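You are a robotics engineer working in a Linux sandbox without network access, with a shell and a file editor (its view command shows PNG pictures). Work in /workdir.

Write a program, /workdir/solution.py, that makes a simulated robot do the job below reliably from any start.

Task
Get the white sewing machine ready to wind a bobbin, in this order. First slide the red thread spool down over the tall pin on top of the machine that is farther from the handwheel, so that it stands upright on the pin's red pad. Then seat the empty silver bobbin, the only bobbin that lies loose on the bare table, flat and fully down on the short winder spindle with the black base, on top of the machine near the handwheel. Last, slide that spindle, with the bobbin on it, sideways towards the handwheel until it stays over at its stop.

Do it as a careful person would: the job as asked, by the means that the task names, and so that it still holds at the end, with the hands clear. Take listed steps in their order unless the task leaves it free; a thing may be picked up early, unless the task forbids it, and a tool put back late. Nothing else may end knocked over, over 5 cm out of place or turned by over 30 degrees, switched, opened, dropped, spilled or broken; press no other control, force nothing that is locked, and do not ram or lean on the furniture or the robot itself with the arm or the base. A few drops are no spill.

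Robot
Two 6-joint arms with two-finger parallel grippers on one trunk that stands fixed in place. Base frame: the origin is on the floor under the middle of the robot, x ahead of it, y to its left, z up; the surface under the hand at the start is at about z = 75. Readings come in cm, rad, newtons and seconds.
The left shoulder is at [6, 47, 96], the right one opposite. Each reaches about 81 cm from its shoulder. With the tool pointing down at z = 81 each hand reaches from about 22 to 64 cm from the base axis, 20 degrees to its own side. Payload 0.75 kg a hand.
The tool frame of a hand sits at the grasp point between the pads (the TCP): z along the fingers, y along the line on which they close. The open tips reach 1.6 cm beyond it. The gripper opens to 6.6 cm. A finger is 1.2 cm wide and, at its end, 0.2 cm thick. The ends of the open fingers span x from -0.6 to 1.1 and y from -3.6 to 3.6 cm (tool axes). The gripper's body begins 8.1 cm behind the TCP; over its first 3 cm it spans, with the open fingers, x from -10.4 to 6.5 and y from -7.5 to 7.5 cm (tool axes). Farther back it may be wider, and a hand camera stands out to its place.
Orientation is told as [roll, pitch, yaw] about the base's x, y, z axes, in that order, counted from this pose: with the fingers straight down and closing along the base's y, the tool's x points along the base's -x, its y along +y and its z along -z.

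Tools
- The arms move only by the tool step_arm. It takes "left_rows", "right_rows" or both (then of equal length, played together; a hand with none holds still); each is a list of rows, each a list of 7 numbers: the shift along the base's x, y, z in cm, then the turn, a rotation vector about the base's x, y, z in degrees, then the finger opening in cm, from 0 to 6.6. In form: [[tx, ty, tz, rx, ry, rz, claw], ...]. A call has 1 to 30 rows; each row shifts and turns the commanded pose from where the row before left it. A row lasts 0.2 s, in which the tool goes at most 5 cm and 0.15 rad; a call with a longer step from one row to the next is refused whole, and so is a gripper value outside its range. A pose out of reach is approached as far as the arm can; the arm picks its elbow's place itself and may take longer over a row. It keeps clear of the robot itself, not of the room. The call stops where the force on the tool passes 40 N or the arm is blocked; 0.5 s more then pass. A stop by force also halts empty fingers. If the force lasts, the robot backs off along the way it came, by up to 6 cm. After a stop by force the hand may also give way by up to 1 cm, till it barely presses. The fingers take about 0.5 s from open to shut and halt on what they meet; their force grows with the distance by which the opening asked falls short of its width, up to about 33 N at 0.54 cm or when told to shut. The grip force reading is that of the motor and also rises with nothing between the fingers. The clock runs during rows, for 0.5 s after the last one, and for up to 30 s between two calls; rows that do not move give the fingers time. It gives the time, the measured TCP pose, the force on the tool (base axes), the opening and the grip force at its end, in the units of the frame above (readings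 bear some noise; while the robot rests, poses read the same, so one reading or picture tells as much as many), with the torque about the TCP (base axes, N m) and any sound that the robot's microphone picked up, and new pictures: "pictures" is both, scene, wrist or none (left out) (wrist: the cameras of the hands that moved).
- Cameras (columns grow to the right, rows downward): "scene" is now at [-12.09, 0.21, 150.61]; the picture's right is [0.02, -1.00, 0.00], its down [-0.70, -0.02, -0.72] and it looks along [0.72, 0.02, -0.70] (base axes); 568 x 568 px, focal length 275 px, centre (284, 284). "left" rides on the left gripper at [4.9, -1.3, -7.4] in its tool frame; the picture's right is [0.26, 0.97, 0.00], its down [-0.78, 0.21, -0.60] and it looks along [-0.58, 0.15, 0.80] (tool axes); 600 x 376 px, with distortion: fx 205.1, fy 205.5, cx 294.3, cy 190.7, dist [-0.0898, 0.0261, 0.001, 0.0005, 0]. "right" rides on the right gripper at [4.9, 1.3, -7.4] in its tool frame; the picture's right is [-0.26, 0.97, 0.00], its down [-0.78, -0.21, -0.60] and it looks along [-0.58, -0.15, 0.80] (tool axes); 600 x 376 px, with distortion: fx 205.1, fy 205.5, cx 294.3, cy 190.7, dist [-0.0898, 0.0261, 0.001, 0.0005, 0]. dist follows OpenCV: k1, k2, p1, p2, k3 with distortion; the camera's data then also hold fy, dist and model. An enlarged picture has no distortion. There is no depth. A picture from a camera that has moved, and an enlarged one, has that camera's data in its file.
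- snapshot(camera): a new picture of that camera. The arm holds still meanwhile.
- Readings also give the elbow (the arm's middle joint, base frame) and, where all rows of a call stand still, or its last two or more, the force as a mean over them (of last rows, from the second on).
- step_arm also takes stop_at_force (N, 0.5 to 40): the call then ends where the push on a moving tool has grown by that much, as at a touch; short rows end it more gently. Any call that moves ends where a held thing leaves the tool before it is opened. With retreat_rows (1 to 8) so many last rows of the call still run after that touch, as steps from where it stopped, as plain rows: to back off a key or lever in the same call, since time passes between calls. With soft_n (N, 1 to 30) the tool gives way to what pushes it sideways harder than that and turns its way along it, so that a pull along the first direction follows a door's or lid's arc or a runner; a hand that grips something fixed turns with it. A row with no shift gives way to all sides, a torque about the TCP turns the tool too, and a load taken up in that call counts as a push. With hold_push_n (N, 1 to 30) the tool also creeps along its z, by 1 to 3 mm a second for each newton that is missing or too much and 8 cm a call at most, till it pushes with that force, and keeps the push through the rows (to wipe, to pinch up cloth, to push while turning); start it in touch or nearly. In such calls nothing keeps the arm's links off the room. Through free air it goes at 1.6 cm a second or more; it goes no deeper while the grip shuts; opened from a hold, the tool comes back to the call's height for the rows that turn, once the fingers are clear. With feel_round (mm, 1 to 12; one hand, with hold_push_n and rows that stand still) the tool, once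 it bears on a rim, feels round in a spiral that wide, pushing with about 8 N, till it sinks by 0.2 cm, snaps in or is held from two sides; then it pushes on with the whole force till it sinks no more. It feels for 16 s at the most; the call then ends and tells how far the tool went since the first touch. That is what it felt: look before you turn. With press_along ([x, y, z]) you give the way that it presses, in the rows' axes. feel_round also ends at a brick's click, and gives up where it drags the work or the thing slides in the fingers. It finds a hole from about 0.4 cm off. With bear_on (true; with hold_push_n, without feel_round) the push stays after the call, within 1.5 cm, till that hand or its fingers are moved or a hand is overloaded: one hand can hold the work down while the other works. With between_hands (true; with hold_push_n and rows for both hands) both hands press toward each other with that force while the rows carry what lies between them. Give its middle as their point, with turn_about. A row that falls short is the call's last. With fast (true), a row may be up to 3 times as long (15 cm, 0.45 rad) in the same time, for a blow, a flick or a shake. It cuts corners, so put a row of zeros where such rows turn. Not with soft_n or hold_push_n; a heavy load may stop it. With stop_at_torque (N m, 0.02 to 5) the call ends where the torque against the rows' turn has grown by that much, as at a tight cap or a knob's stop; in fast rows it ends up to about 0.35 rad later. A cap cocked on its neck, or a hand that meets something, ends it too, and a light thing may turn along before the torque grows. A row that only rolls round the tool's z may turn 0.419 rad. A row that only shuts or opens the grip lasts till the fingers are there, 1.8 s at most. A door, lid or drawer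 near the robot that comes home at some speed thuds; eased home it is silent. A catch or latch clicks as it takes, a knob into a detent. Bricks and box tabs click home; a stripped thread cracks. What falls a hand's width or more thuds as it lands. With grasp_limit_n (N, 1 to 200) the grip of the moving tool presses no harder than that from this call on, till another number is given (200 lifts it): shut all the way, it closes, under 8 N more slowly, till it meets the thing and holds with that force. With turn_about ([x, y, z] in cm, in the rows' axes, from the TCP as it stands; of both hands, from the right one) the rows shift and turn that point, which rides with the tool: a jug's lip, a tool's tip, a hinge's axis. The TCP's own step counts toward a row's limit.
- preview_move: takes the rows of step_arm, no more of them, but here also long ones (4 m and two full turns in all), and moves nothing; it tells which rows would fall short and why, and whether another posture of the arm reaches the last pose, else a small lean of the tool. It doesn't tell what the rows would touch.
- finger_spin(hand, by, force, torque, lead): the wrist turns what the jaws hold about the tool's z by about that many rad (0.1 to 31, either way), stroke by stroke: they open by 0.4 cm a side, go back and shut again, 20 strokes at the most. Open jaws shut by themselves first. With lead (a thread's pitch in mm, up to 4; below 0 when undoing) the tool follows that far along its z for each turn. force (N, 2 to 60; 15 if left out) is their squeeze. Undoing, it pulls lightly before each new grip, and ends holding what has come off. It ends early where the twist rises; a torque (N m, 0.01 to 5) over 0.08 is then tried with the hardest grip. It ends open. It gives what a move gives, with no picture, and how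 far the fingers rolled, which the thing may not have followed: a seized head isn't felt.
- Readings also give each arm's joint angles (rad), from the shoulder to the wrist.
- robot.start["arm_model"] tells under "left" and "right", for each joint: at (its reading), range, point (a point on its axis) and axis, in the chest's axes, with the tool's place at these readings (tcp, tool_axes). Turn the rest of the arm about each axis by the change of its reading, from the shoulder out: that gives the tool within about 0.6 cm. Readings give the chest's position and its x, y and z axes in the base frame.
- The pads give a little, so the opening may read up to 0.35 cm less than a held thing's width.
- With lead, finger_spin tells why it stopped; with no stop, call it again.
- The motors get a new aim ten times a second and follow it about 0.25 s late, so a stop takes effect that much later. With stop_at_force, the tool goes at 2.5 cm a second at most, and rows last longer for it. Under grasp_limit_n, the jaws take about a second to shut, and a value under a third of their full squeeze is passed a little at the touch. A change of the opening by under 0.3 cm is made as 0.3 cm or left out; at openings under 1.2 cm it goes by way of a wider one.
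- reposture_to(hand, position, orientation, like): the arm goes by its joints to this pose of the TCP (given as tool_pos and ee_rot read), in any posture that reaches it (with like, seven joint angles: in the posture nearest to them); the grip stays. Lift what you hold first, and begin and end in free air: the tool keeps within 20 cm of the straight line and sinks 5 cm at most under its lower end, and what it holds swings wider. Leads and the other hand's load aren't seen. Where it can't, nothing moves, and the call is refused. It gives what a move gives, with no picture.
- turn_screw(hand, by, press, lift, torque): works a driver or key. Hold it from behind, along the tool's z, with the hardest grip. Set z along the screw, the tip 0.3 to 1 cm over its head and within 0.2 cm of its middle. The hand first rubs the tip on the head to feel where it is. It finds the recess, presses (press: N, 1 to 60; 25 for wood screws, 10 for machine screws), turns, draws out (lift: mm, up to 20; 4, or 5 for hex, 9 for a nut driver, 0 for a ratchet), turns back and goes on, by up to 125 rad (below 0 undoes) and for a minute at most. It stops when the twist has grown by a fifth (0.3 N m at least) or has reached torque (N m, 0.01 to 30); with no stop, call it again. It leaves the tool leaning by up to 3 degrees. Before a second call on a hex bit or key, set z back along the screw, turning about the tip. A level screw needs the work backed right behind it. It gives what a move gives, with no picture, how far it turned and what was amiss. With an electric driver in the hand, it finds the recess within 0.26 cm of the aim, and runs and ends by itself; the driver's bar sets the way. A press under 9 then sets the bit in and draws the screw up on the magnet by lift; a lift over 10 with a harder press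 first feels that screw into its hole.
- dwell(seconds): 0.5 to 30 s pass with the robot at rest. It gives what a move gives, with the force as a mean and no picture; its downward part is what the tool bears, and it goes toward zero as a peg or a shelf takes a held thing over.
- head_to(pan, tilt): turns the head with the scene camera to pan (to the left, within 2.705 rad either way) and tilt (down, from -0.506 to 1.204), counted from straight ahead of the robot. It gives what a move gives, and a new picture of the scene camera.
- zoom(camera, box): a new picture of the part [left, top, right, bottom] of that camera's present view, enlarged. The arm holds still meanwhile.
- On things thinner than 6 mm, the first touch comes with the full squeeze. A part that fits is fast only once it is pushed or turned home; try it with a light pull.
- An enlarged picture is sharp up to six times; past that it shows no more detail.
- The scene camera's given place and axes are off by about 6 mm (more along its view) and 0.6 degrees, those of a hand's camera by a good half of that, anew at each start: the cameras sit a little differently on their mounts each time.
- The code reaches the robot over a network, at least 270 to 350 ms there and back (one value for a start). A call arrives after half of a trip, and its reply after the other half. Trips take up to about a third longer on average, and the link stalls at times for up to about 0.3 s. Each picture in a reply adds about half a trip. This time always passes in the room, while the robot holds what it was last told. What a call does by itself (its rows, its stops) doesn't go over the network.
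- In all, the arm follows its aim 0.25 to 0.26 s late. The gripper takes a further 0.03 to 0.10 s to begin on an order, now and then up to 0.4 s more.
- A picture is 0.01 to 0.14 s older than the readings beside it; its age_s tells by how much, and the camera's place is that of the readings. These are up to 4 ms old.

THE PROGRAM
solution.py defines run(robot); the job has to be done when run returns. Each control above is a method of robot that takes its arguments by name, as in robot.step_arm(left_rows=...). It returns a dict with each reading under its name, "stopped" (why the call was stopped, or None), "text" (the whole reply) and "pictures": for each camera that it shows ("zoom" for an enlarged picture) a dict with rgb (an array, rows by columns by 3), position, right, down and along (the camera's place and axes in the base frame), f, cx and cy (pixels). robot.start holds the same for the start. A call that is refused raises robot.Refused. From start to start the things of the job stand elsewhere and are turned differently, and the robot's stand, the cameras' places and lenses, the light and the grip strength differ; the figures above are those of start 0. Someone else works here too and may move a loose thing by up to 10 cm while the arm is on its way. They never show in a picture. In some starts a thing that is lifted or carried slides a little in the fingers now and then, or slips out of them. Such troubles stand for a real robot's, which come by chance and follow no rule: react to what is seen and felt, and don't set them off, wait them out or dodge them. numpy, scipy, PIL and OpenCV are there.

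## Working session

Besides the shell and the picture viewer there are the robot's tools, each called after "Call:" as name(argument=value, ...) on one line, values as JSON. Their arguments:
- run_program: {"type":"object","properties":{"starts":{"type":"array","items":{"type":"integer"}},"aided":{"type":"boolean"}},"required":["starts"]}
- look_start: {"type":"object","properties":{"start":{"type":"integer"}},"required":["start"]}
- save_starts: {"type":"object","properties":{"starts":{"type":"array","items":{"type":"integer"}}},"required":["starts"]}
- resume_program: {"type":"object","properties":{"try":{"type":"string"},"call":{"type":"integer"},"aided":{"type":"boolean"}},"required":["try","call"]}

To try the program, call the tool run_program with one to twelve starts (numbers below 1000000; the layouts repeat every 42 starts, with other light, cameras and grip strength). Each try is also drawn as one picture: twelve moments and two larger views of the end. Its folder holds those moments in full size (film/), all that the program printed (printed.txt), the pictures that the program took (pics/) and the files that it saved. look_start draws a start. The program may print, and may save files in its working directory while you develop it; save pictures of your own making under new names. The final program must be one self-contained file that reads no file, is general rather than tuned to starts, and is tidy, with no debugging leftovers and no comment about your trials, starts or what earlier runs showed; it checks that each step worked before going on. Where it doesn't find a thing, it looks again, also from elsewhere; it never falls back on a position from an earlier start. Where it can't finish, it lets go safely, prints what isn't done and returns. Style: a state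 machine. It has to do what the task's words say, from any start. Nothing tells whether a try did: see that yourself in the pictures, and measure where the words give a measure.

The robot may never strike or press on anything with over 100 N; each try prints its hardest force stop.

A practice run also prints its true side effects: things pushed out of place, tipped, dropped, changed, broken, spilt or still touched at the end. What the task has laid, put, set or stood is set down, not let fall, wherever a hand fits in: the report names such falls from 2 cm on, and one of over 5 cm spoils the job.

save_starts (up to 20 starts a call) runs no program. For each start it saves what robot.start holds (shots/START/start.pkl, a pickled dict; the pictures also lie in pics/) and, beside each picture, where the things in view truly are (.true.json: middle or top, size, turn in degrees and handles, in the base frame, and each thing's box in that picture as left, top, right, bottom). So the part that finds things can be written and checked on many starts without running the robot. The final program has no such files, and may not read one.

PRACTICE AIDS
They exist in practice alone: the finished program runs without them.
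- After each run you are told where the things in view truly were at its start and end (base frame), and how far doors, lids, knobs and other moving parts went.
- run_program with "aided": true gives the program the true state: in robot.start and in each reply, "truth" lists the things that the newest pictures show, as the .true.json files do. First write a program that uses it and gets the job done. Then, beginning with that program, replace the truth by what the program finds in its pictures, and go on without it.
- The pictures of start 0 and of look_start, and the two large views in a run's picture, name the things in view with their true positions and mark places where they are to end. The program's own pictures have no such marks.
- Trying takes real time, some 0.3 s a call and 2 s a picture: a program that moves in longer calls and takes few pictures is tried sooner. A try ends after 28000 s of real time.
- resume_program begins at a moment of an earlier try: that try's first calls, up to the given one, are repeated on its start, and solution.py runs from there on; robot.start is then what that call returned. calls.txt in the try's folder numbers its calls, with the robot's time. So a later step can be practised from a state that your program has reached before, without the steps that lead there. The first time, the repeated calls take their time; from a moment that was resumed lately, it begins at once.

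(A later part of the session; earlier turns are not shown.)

```bash
cd /workdir && sed -n 975,1260p solution.py
```

```text
CELL = 10.0

# In the machine's frame: where on the table and on the machine a loose thing is looked for, and how far back at most.
TABLE_CENTRES = [(x, y, TABLE - PAD_HEIGHT) for x, ys in ((-19, (-56, -28, 0, 28, 56)), (2, (-34, 42))) for y in ys]
LEDGES = [(-2, y, z) for z, ys in ((-0.1, (-10, 0, 10, 17)), (-21.4, (4, 12, 20))) for y in ys]
BACKMOST = 11.0


def machine_guesses(picture):
    """Poses of the machine that would explain two red spots at the height of its top, the likeliest first."""
    view = View(picture, camera_pose(picture))
    grid = np.stack(np.meshgrid(np.arange(20, 90, 0.25), np.arange(-90, 90, 0.25), PAD_HEIGHT), -1)[:, :, 0]
    redness = tones(view.sample(view.project(grid)))[..., 0]
    spots = cv2.GaussianBlur(redness, (0, 0), 3) - cv2.GaussianBlur(redness, (0, 0), 7)
    peaks = (spots == cv2.dilate(spots, np.ones((11, 11)))) & (spots > 0.04)
    pairs = [(min(s, t), frame(a, rot((heading(a - b) - np.pi / 2) * Z)))
             for (s, a), (t, b) in itertools.permutations(zip(spots[peaks], grid[peaks]), 2)
             if abs(np.linalg.norm(a - b) + PINS[1]) < 0.8]
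    pairs.sort(key=lambda pair: -pair[0])
    return [pose for _, pose in pairs if pose[:2, 0] @ pose[:2, 3] > 0]


def machine_in(view, guess, doubt, turn, pivot=None):
    """The fit of the machine's top in a view, for a guess that is `doubt` cm and `turn` rad off at the most."""
    middle = carry(guess, TOP_MIDDLE)
    depth = doubt / np.linalg.norm(middle - view.eye)
    guesses = [turned(pose, yaw * Z, middle) for yaw in (-turn, 0, turn) for pose in
               view.variants(TOP, guess, np.linspace(-depth, depth, 7), (-turn, -turn / 2, 0, turn / 2, turn))]
    reach = view.span(doubt, middle) + turn * view.focal
    return view.matches(TOP, guesses, Slack(turn, doubt, pivot), reach, tries=6, pulls=(8, 32))[0]


def item_in(view, item, guess, doubt, share=1.0):
    """The fit of an item in a hand's view, for a guess that is `doubt` cm off at the most, a share of that sideways."""
    depth = doubt / np.linalg.norm(guess[:3, 3] - view.eye) / 1.5
    guesses = view.variants(item.shape, guess, np.linspace(-depth, depth, 7),
                            np.linspace(-1, 1, 5) * (2 + 1.5 * doubt) * DEG, (-5 * DEG, 0, 5 * DEG))
    reach = view.span(share * doubt, guess[:3, 3])
    return view.matches(item.shape, guesses, Slack(5 * DEG, 2.0), reach, tries=8, pulls=(8, 20))[0]


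def item_round(view, item, guess, doubt):
    """Like item_in, but it homes in on what it finds, and while the fit is poor it tries beside the guess as well."""
    right, down = 0.7 * doubt / np.linalg.norm(guess[:3, 3] - view.eye) * view.pose[:3, :2].T
    best = Fit(guess, 0.0, {})
    for a, b in ((0, 0), (1, 1), (1, -1), (-1, 1), (-1, -1)):
        fit = item_in(view, item, turned(guess, a * right + b * down, view.eye), doubt, 0.7 if a else 1.0)
        best = max(best, fit, item_in(view, item, fit.pose, 0.8), key=lambda fit: fit.quality)
        if best.quality > GOOD + 0.1:
            break
    return best


def on_post_in(view, item, machine):
    """The item's offset from its seat if the view shows it on its post, else None."""
    slides = (0, WINDER_TRAVEL / 2, WINDER_TRAVEL) if item is EMPTY_BOBBIN else (0,)
    slack = Slack(2 * DEG, [0.04, 0.2, 0.3], axes=machine[:3, :3])
    fit = max((view.refine(item.shape, item.on_post(machine, (0, -slid, height)), slack, 5)
               for slid in slides for height in np.arange(0, 1.3, 0.3)), key=lambda fit: fit.quality)
    return item.offset(machine, fit.pose) if is_item(view, item, fit, True) else None


def is_item(view, item, fit, on_post=False):
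    """Whether a fit shows that very item: red thread on the spool, one clear hole in a loose bobbin."""
    if fit.quality < GOOD:
        return False
    if item is EMPTY_BOBBIN:
        return on_post or fit.quality + fit.support.get('hole', fit.quality) > 1.25
    axis = carry(fit.pose, np.linspace(-1.7 * Z, 1.7 * Z, 15))
    skin = axis + item.radius * unit(np.cross(np.cross(fit.pose[:3, 2], view.eye - axis), fit.pose[:3, 2]))
    skin = skin[view.shows(skin)]
    if not len(skin):
        return False
    red, green, blue = view.sample(view.project(skin)).T + 4
    return np.mean((red > 1.6 * np.maximum(green, blue)) & (green < 1.5 * blue)) > 0.35


def stances(item, spot, fallen):
    """The ways in which the item may rest on a spot."""
    lying = [frame(spot + item.radius * Z, rot(level(a) * np.pi / 2)) for a in np.arange(12) * np.pi / 12]
    return [frame(spot + item.half * Z)] + (lying if fallen else [])


def resting_fits(view, shape, item, spots, fallen, cell=CELL):
    """The best fit of a thing that rests near each of the spots, the best of all first."""
    slack = Slack(np.array([1.2, 1.2, 15]) * DEG, [1.5, 1.5, 0.6])
    fits = [view.matches(shape, stances(item, spot, fallen), slack, view.span(0.7 * cell, spot), Z)[0] for spot in spots]
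    return sorted(fits, key=lambda fit: -fit.quality)


def patch(centre):
    """Spots that together cover a square round a place."""
    return centre + CELL * np.array([(i, j, 0) for i in (-1, 0, 1) for j in (-1, 0, 1)])


def spools_round(view, place):
    """The poses of the spools, of any colour, that stand round a place on the table."""
    ring = [place + 5 * level(a) for a in np.arange(12) * np.pi / 6]
    fits = [fit for spots, cell in ((ring, 4.0), (patch(place), CELL))
            for fit in resting_fits(view, ANY_SPOOL, RED_SPOOL, spots, False, cell) if fit.quality > GOOD + 0.05]
    poses = [frame(place)]
    for fit in sorted(fits, key=lambda fit: -fit.quality):
        if all(np.linalg.norm((fit.pose - pose)[:2, 3]) > 2 for pose in poses):
            poses.append(fit.pose)
    return poses[1:]


def at_rest(pose):
    """The small turn that makes a thing at this pose stand exactly upright, or lie exactly level."""
    axis = pose[:3, 2]
    return swing(axis, np.sign(axis[2]) * Z if abs(axis[2]) > 0.7 else unit(axis * [1, 1, 0]))


def grounded(item, pose, pivot, floors):
    """A seen pose, brought to rest by a turn about the pivot and a shift along the line to it."""
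    pose = turned(pose, at_rest(pose), pivot)
    line = pose[:3, 3] - pivot
    return shifted(pose, line * min(floors + item.rest_height(pose) - pose[2, 3], key=abs) / line[2])


def clutter(view, spot):
    """How much the table's colour varies round a spot."""
    points = spot + np.array(list(itertools.product(*[np.linspace(-4, 4, 17)] * 2, [0])))
    return tones(view.sample(view.project(points[:, None]))).std(0).sum()


# ---------------------------------------------------------------- the job

MOST_ROUNDS, MOST_SETBACKS, SETBACKS_PER_HOLD = 24, 30, 5
SEATED = 0.12
BERTH, CRAMPED = 0.6, 1.8
TILT, LANDING = 6 * DEG, 0.15
NEAR, ENTERED, CAUGHT = 0.18, -0.12, -0.7


class Job:
    """A state machine: each state does one step, checks it, and returns the next state."""

    def __init__(self, robot):
        self.head, self.arms = Head(robot), [Arm(robot, side) for side in ('left', 'right')]
        self.troubles = (Setback, robot.Refused, ValueError)
        self.machine = None          # its pose as the head sees it
        self.mounted = {}            # the items on their posts, with their offsets from the seats
        self.neighbours = []         # other things that stand near the item
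        self.berths = []             # the space to be left round those that may topple
        self.last_seen = {}
        self.upset = set()           # the items that may have fallen or toppled
        self.misses, self.shunned = [], []       # where the item was looked for in vain; hand poses that failed
        self.item = self.pose = None             # what is being worked on, and where the head sees it
        self.arm = self.hold = self.hand = None  # who does it, the item's pose in its hand, the hand's goal
        self.site = None             # the machine's pose as that hand's camera sees it
        self.taken = None            # the hand's pose when it took the item
        self.relaying = False        # whether the item is to be set down on the way, for another grip
        self.in_close = False        # whether the hand is in among things
        self.rounds = self.setbacks = self.setbacks_at_pick = 0

    def run(self):
        state = self.survey
        while state and self.setbacks < MOST_SETBACKS + 8:
            try:
                state = state()
            except self.troubles as trouble:
                print(f'{state.__name__}: {trouble}')
                self.setbacks += 1
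                state = self.recover
        print('Not done: ' + '; '.join(self.undone()) if self.undone() else 'The machine is ready to wind a bobbin.')

    def undone(self):
        steps = {'the red spool on its pin': self.is_seated(RED_SPOOL),
                 'the bobbin on the winder': self.is_seated(EMPTY_BOBBIN),
                 'the winder over at its stop': self.slid() > WINDER_TRAVEL - 0.15}
        return [step for step, done in steps.items() if not done]

    def is_seated(self, item):
        return item in self.mounted and self.mounted[item][2] < SEATED

    def slid(self):
        return -self.mounted[EMPTY_BOBBIN][1] if EMPTY_BOBBIN in self.mounted else 0.0

    # ---- the surroundings

    def room(self, target=None):
        """What is in the way, but for the post that `target` goes on."""
        posts = [post for post in (*PIN_SOLIDS, SPINDLE_SOLID) if not (target and post is target.post)]
        loads = [item.body(item.on_post(frame(), at)) for item, at in self.mounted.items() if item is not target]
        obstacles = placed([*MACHINE_BODY, *MACHINE_FITTINGS, *posts, *loads], self.machine) + TRUNK + self.berths
        return Room([TABLE_TOP, MACHINE_TOP.at(self.machine)], obstacles, self.shunned)

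    def blockers(self):
        """What may hide a loose thing from a camera."""
        return placed(MACHINE_BODY, self.machine) + TRUNK[:1]

    def travel(self, arm, joints):
        other, = (each for each in self.arms if each is not arm)
        floors, obstacles, *_ = self.room()
        obstacles += [*floors, BEHIND_MACHINE.at(self.machine), *other.solids(other.joints, other.gap)]
        load = [self.item.body(self.hold)] if arm.is_holding() else []
        for air in (3.5, 2.4, 1.3):
            postures = route(arm, joints, obstacles, load, air)
            if postures:
                return arm.swing_through(postures)
        raise Setback(f'no free way for the {arm.side} arm')

    def park(self, arm):
        if abs(arm.joints - arm.resting()).max() > 0.1:
            self.travel(arm, arm.resting())

    def plan_mounting(self, pose):
        return plan_transfer(self.arms, self.item, pose, self.item.on_post(self.machine), place_path,
                             self.room(), self.room(self.item))

    def plan_relay(self):
        """Plan to put the item on a bare spot, where an arm that reaches its post can take it up."""
        for spot in self.bare_spots():
            pose = frame(spot + self.item.half * Z)
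            plan = self.plan_mounting(pose) and plan_transfer(self.arms, self.item, self.pose, pose, set_down_path,
                                                              self.room(), self.room())
            if plan:
                self.relaying = True
                return plan
        return None

    def plan_set_down(self):
        """The hand's pose that puts the held item on the table; at worst the pose in which it was taken."""
        arm, item = self.arm, self.item
        origin = self.pose[:3, 3] - item.rest_height(self.pose) * Z
        for spot in ([] if self.relaying else [origin]) + self.bare_spots():
            for pose in stances(item, spot + 0.3 * Z, True):
                move = best_move(arm, hands_round(pose, self.hold), lambda hand: set_down_path(item, hand), self.room(),
                                 limit=3.0, near=arm.joints)
                if move and (not self.relaying or self.plan_mounting(frame(spot + item.half * Z))):
                    return move.hand
        return self.taken

    def bare_spots(self):
        """Places on the table in front of the machine, the barest first."""
        spots = carry(self.machine, list(itertools.product((-26, -21, -16), np.arange(-15, 16, 5), [TABLE - PAD_HEIGHT])))
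        view = self.head.look(spots.mean(0), 22, self.blockers())
        return sorted(spots[view.shows(spots)], key=lambda spot: clutter(view, spot))

    # ---- looking for the item

    def search(self, near):
        """Poses at which the item is seen to rest, near a place first. The hands look where the head finds none."""
        centres = sorted(carry(self.machine, TABLE_CENTRES), key=lambda centre: np.linalg.norm(centre - near))
        yield from self.head_look(patch(near))
        if self.item in self.upset:
            yield from self.head_look(carry(self.machine, LEDGES))
        yield from self.close_look(patch(near))
        for look, centre in itertools.product((self.head_look, self.close_look), centres):
            yield from look(patch(centre))

    def head_look(self, spots):
        item, view = self.item, self.head.look(spots.mean(0), 20, self.blockers())
        for fit in resting_fits(view, item.shape, item, spots, item in self.upset):
            if is_item(view, item, fit):
                yield grounded(item, turned(fit.pose, at_rest(fit.pose), fit.pose[:3, 3]), view.eye, spots[:, 2])

    def close_look(self, spots):
        item, look = self.item, plan_look(self.arms, spots.mean(0), self.room())
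        if not look:
            return
        self.arm, joints = look
        self.arm.claw = WIDE_OPEN
        self.travel(self.arm, joints)
        view, place = self.arm.look(np.vstack([ball(spot, 5) for spot in spots])), self.arm.place
        self.park(self.arm)
        for rough in resting_fits(view, item.shape, item, spots, item in self.upset)[:4]:
            fit = item_in(view, item, rough.pose, 3.0)
            if is_item(view, item, fit):
                yield grounded(item, fit.pose, place, spots[:, 2])

    def note_neighbours(self):
        place = np.append(self.pose[:2, 3], TABLE)
        poses = spools_round(self.head.look(place, 18, [*self.blockers(), self.item.body(self.pose)]), place)
        self.neighbours = [RED_SPOOL.body(pose) for pose in poses]
        self.berths = [RED_SPOOL.body(pose, BERTH) for pose in poses]

    # ---- what the working hand sees

    def sight_item(self, pose, doubt):
        """The resting item's pose for this hand, near the given one."""
        arm, item = self.arm, self.item
        neighbours = placed(self.neighbours, frame((pose - self.pose)[:3, 3])) if doubt < 2 else ()
        view = arm.look(item.surroundings(pose, doubt), neighbours)
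        fit = item_round(view, item, pose, doubt)
```

```bash
cd /workdir && sed -n 1260,1560p solution.py
```

```text
        fit = item_round(view, item, pose, doubt)
        if not is_item(view, item, fit, item in self.mounted):
            self.misses.append(self.pose[:3, 3])
            raise Setback(f'the {item.name} isn\'t where it was')
        turn = at_rest(fit.pose)
        arm.untwist(turn)
        seen = turned(fit.pose, turn, arm.place)
        axis = seen[:3, 2] * np.sign(seen[:3, 2] @ pose[:3, 2])
        return frame(seen[:3, 3], rot(swing(pose[:3, 2], axis)) @ pose[:3, :3])

    def sight_hold(self):
        """Look at how the item sits in the fingers; whether that is as was thought."""
        arm, item = self.arm, self.item
        if not arm.is_holding():
            raise Setback(f'the {item.name} isn\'t in the hand')
        pose, axes = arm.pose @ self.hold, arm.pose[:3, :3]
        view = arm.look(item.surroundings(pose, 1.2))
        slack = Slack(np.array([3, 10, 3]) * DEG, [0.5, 0.2, 0.5], arm.place, axes)
        for tilts in (np.arange(-12, 13, 4), np.arange(-87, 88, 6)):
            guesses = [turned(guess, tilt * DEG * axes[:, 1], pose[:3, 3]) for tilt in tilts
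                       for guess in view.variants(item.shape, pose, np.linspace(-0.1, 0.1, 7))]
            fit = view.matches(item.shape, guesses, slack, view.span(1.2, pose[:3, 3]), view.pose[:3, 2], 6, (8, 20))[0]
            if fit.quality > GOOD + 0.1:
                break
        if fit.quality < GOOD:
            raise Unclear(f'the {item.name} can\'t be made out in the hand')
        return self.note_hold(fit.pose)

    def note_hold(self, pose):
        old, seen = self.hold, inverse(self.arm.pose) @ pose
        turn = swing(old[:3, 2], seen[:3, 2] * np.sign(seen[:3, 2] @ old[:3, 2]))
        self.hold = frame(seen[:3, 3], rot(turn) @ old[:3, :3])
        return np.linalg.norm(turn) < 4 * DEG and np.linalg.norm((seen - old)[:3, 3]) < 0.3

    def note_site(self, fit):
        if fit.quality < GOOD:
            raise Unclear('the machine\'s top can\'t be made out')
        turn = rotvec(self.machine[:3, :3] @ fit.pose[:3, :3].T)
        self.arm.untwist(turn)
        self.site = turned(fit.pose, turn, self.arm.place)

    def site_view(self, points):
        loads = [item.body(item.on_post(self.site, at)) for item, at in self.mounted.items() if item is not self.item]
        return self.arm.look(points, loads)

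    def measure(self):
        """Where the held item's foot is from the tip of its post, from one picture of both."""
        arm, item = self.arm, self.item
        pose = arm.pose @ self.hold
        view = self.site_view(np.vstack([item.surroundings(pose, 0.3), ball(carry(self.site, item.seat), 2.0)]))
        held = view.refine(item.shape, pose, Slack(3 * DEG, 0.2))
        if held.quality < GOOD or not self.note_hold(held.pose):
            raise Setback(f'the {item.name} has shifted in the hand')
        view.blockers.append(item.body(held.pose))
        slack, guesses = Slack(1 * DEG, 0.3, held.pose[:3, 3]), view.variants(TOP, self.site, (-0.02, 0, 0.02))
        fits = [view.refine(TOP_FROM_NEAR, guess, slack, 13) for guess in guesses]
        fits += view.matches(TOP_FROM_NEAR, guesses, slack, view.span(0.6, pose[:3, 3]), pulls=(20,))
        self.note_site(max(fits, key=lambda fit: fit.quality))
        return self.foot()

    def foot(self):
        return self.site[:3, :3] @ self.item.offset(self.site, self.arm.pose @ self.hold) - self.item.post_length * Z

    def hand_over_post(self, foot, tilt=(0, 0, 0)):
        """The hand's pose that has the item's foot there, from the post's tip, and the item upright but for a tilt."""
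        axis = self.hand[:3, :3] @ self.hold[:3, 2]
        hand = frame(axes=rot(tilt) @ rot(swing(axis, np.sign(axis[2]) * Z)) @ self.hand[:3, :3])
        tip = self.item.post_length * Z - self.item.offset(self.site, hand @ self.hold)
        return shifted(hand, self.site[:3, :3] @ tip + foot)

    def back_off(self):
        """Let go, and draw the hand back from what it is near."""
        arm, self.in_close = self.arm, False
        if arm.claw == 0:
            arm.nudge(np.zeros(3), relax=(1, 1, 1))
            arm.set_claw(2 * self.item.radius + LOOSE)
        with contextlib.suppress(Setback):
            arm.glide(backed(arm.pose, 3, 1))
        arm.glide(backed(arm.pose, 3, 3))

    # ---- the states

    def survey(self):
        """Raise the hands, check their cameras, and find the machine."""
        for arm in self.arms:
            arm.claw = WIDE_OPEN
            for pitch in (60 * DEG, 35 * DEG, 10 * DEG):
                if not arm.calibrated:
                    arm.swing_through([arm.resting(pitch)])
                    arm.calibrate()
        for pan in (0, -0.5, 0.5):
            for guess in machine_guesses(self.head.lens if pan == 0 else self.head.turn(pan, 0.7))[:5]:
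                fit = machine_in(self.head.look(carry(guess, TOP_MIDDLE), 10), guess, 5.0, 4 * DEG)
                if fit.quality > GOOD:
                    self.machine = frame([*fit.pose[:2, 3], PAD_HEIGHT], rot(heading(fit.pose[:3, 0]) * Z))
                    return self.inspect
        raise Setback('no sewing machine in sight')

    def inspect(self):
        """With the arms out of the way, see how far the job has got and choose what comes next."""
        for arm in self.arms:
            self.park(arm)
        view = self.head.look(carry(self.machine, TOP_MIDDLE), 10)
        top = machine_in(view, self.machine, 2.5, 1.5 * DEG)
        offsets = {item: on_post_in(view, item, top.pose) for item in (RED_SPOOL, EMPTY_BOBBIN)}
        self.mounted = {item: offset for item, offset in offsets.items() if offset is not None}
        self.rounds += 1
        if not self.undone() or self.rounds > MOST_ROUNDS or self.setbacks >= MOST_SETBACKS:
            return None
        self.item = EMPTY_BOBBIN if self.is_seated(RED_SPOOL) else RED_SPOOL
        if self.item not in self.mounted:
            return self.find
        self.pose = self.item.on_post(self.machine, self.mounted[self.item])
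        self.neighbours = placed(STOP_POST.solids, self.machine)
        return self.approach

    def find(self):
        item = self.item
        near = self.last_seen.get(item, carry(self.machine, [*item.first_look, 0]))
        for pose in self.search(np.append(near[:2], TABLE)):
            place = pose[:3, 3]
            missed = sum(np.linalg.norm(place - at) < 2 for at in self.misses)
            if carry(inverse(self.machine), place)[0] < BACKMOST and missed < 3:
                self.pose, self.last_seen[item] = pose, place
                self.note_neighbours()
                return self.approach
        self.misses = []
        self.upset.add(item)
        raise Setback(f'the {item.name} is nowhere to be seen')

    def approach(self):
        """Choose the arm and its grip for what is to be done with the item, and bring the hand near it."""
        item, self.relaying = self.item, False
        if item in self.mounted:
            goal = item.on_post(self.machine, -WINDER_TRAVEL * self.is_seated(item) * Y)
            plan = plan_shove(self.arms, item, self.pose, (goal - self.pose)[:3, 3], self.room(item))
        else:
            plan = self.plan_mounting(self.pose)
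            if not plan or self.berths and plan.pick.cost > CRAMPED:
                plan = self.plan_relay() or plan
        if not plan:
            self.misses.append(self.pose[:3, 3])
            raise Setback(f'the {item.name} is out of reach')
        self.arm, self.hand = plan.arm, plan.pick.hand
        self.arm.claw = item.opening
        self.travel(self.arm, plan.pick.joints[0])
        return self.grasp

    def grasp(self):
        """Close in on the item under the hand's camera, and take it."""
        arm, item = self.arm, self.item
        self.hold = inverse(self.hand) @ self.pose
        pose = self.sight_item(self.sight_item(self.pose, 4.5), 0.8)
        self.in_close = True
        for back, up, leeway in ((3, 1.2, 0.3), (0.3, 0.3, 0.15), (0, 0, 0.1)):
            arm.settle(backed(pose @ inverse(self.hold), back, up), leeway, leeway, 5 * leeway)
            pose = self.sight_item(pose, 0.5 + 2 * leeway)
        self.hold, self.misses, self.setbacks_at_pick = inverse(arm.pose) @ pose, [], self.setbacks
        self.upset.add(item)
        self.taken = arm.pose
        arm.set_claw(0)
        if item in self.mounted:
            with contextlib.suppress(Unclear):
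                self.sight_hold()
            self.site = shifted(self.machine, (pose - self.pose)[:3, 3])
            return self.slide if self.is_seated(item) else self.lower
        self.sight_hold()
        arm.glide(shifted(arm.pose, 6 * Z))
        self.in_close = False
        return self.set_down if self.relaying else self.carry

    def carry(self):
        """Bring the item above its post, and find the post with the hand's camera."""
        arm, item = self.arm, self.item
        self.sight_hold()
        move = best_move(arm, hands_round(item.on_post(self.machine), self.hold), lambda hand: place_path(item, hand),
                         self.room(item), near=arm.joints)
        if not move:
            return self.set_down
        self.hand, self.site = move.hand, self.machine
        self.travel(arm, move.joints[0])
        if not self.sight_hold():
            raise Setback(f'the {item.name} has shifted in the hand')
        view = self.site_view(ball(carry(self.site, TOP_MIDDLE), 9))
        view.blockers.append(item.body(arm.pose @ self.hold))
        self.note_site(machine_in(view, self.site, 3.0, 5 * DEG, arm.place))
        return self.thread

    def thread(self):
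        """Land the item, tilted, just beside the post's middle, and draw it across until the tip drops into its hole.

        It is drawn along the jaws, in which it can't tip, and away from the handwheel, so that the winder stays put.
        """
        arm, item = self.arm, self.item
        side = unit(self.hand[:3, 1] * [1, 1, 0])
        side *= -1 if side @ self.site[:3, 1] > 0 else 1
        self.in_close, stalls, draws, last = True, 0, 0, np.inf
        arm.settle(self.hand_over_post(0.25 * self.foot() + 1.7 * Z), 0.5, 0.8, 1.5)
        self.measure()
        arm.settle(self.hand_over_post(LANDING * side + 1.6 * Z, TILT * np.cross(Z, side)), 0.25, 0.5, 0.5)
        for _ in range(50):
            foot = self.measure()
            gap, flat, along = foot[2], foot * [1, 1, 0], foot @ side
            stalls, last = stalls + 1 if gap < NEAR and last - gap < 0.03 else 0, gap
            if gap > NEAR:
                miss = LANDING * side - flat
                drop = np.clip(0.4 * gap + 0.1, 0.2, 0.6) if np.linalg.norm(miss) < 0.12 + 0.4 * gap else 0
                arm.nudge(0.6 * miss - drop * Z, relax=(0, 0.5, 0))
            elif np.linalg.norm(flat) > 0.45 or draws > 16:
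                break
            elif gap < ENTERED:
                arm.nudge(-0.2 * Z, relax=(0.7, 0, 0))
                return self.lower
            elif stalls < 2:
                arm.nudge(-0.5 * (flat - along * side) - 0.2 * Z, relax=(0, 0.5 * (gap > NEAR / 2), 0))
            elif along < -0.12:
                break
            else:
                draws += 1
                arm.nudge(-0.5 * (flat - along * side) - 0.1 * side - 0.05 * (draws < 4) * Z)
        raise Setback(f'the {item.name} missed its post')

    def lower(self):
        """Right the item, and let it down the post until the seat bears it."""
        arm, item = self.arm, self.item
        stalls, last = 0, np.inf
        for _ in range(20):
            gap = (self.foot() if item in self.mounted else self.measure())[2]
            if gap > ENTERED / 3:
                raise Setback(f'the {item.name} came off its post')
            if gap < CAUGHT:
                self.mounted[item] = (gap + item.post_length) * Z
            stalls, last = stalls + 1 if last - gap < 0.08 else 0, gap
            if stalls >= (2 if gap + item.post_length < 0.3 else 5):
                break
            arm.glide(self.hand_over_post((gap - np.clip(0.5 * (gap + item.post_length), 0.35, 0.9)) * Z), 0.25)
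        if item not in self.mounted:
            raise Setback(f'the {item.name} sticks on the tip of its post')
        self.shunned = []
        return self.release

    def slide(self):
        """Move the winder, by the bobbin on it, towards the handwheel until it snaps over."""
        arm, way = self.arm, -self.machine[:3, 1]
        start, arm.heard, since_click = arm.place, '', 0
        for _ in range(20):
            moved, since_click = arm.place - start, since_click + ('click' in arm.heard)
            if since_click > 2 or self.slid() + moved @ way > WINDER_TRAVEL - 0.08 * since_click:
                break
            arm.nudge(0.15 * way - 0.4 * (moved - (moved @ way) * way))
        self.mounted[self.item] = -WINDER_TRAVEL * Y
        return self.release

    def set_down(self):
        """Put the held item on the table, for the other hand or for a new grip."""
        arm, item = self.arm, self.item
        with contextlib.suppress(Unclear):
            self.sight_hold()
        hand = self.plan_set_down()
        self.travel(arm, arm.posture(shifted(hand, 6 * Z)))
        self.in_close, self.last_seen[item], stalls = True, (hand @ self.hold)[:3, 3], 0
        arm.settle(shifted(hand, 2 * Z), 0.4, 0.4)
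        while stalls < 2 and arm.place[2] > hand[2, 3] - 2.3:
            height = arm.place[2]
            arm.glide(frame([*hand[:2, 3], height - 0.35], hand[:3, :3]), 0.2)
            sunk = height - arm.place[2]
            stalls = stalls + 1 + (arm.force[2] > 15) if sunk < 0.1 + 0.005 * arm.force[2] else 0
        return self.release

    def release(self):
        self.back_off()
        return self.inspect

    def recover(self):
        """Get clear after a setback, and go on from what the hand still holds."""
        arm, giving_up = self.arm, self.setbacks >= MOST_SETBACKS
        if self.machine is None:
            return None if giving_up else self.survey
        if self.hand is not None:
            self.shunned.append(self.hand)
        if arm and arm.claw == 0:
            arm.set_claw(0)
            if not arm.is_holding():
                arm.claw, self.last_seen[self.item] = 2 * self.item.radius + LOOSE, arm.place
        if not arm or not arm.is_holding() or self.item in self.mounted:
            return self.release if self.in_close else self.inspect
        if self.in_close:
            self.in_close = False
            arm.glide(shifted(arm.pose, 3 * Z), 0.5)
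        if giving_up or self.relaying or self.setbacks - self.setbacks_at_pick > SETBACKS_PER_HOLD:
            return self.set_down
        return self.carry


def run(robot):
    Job(robot).run()
```

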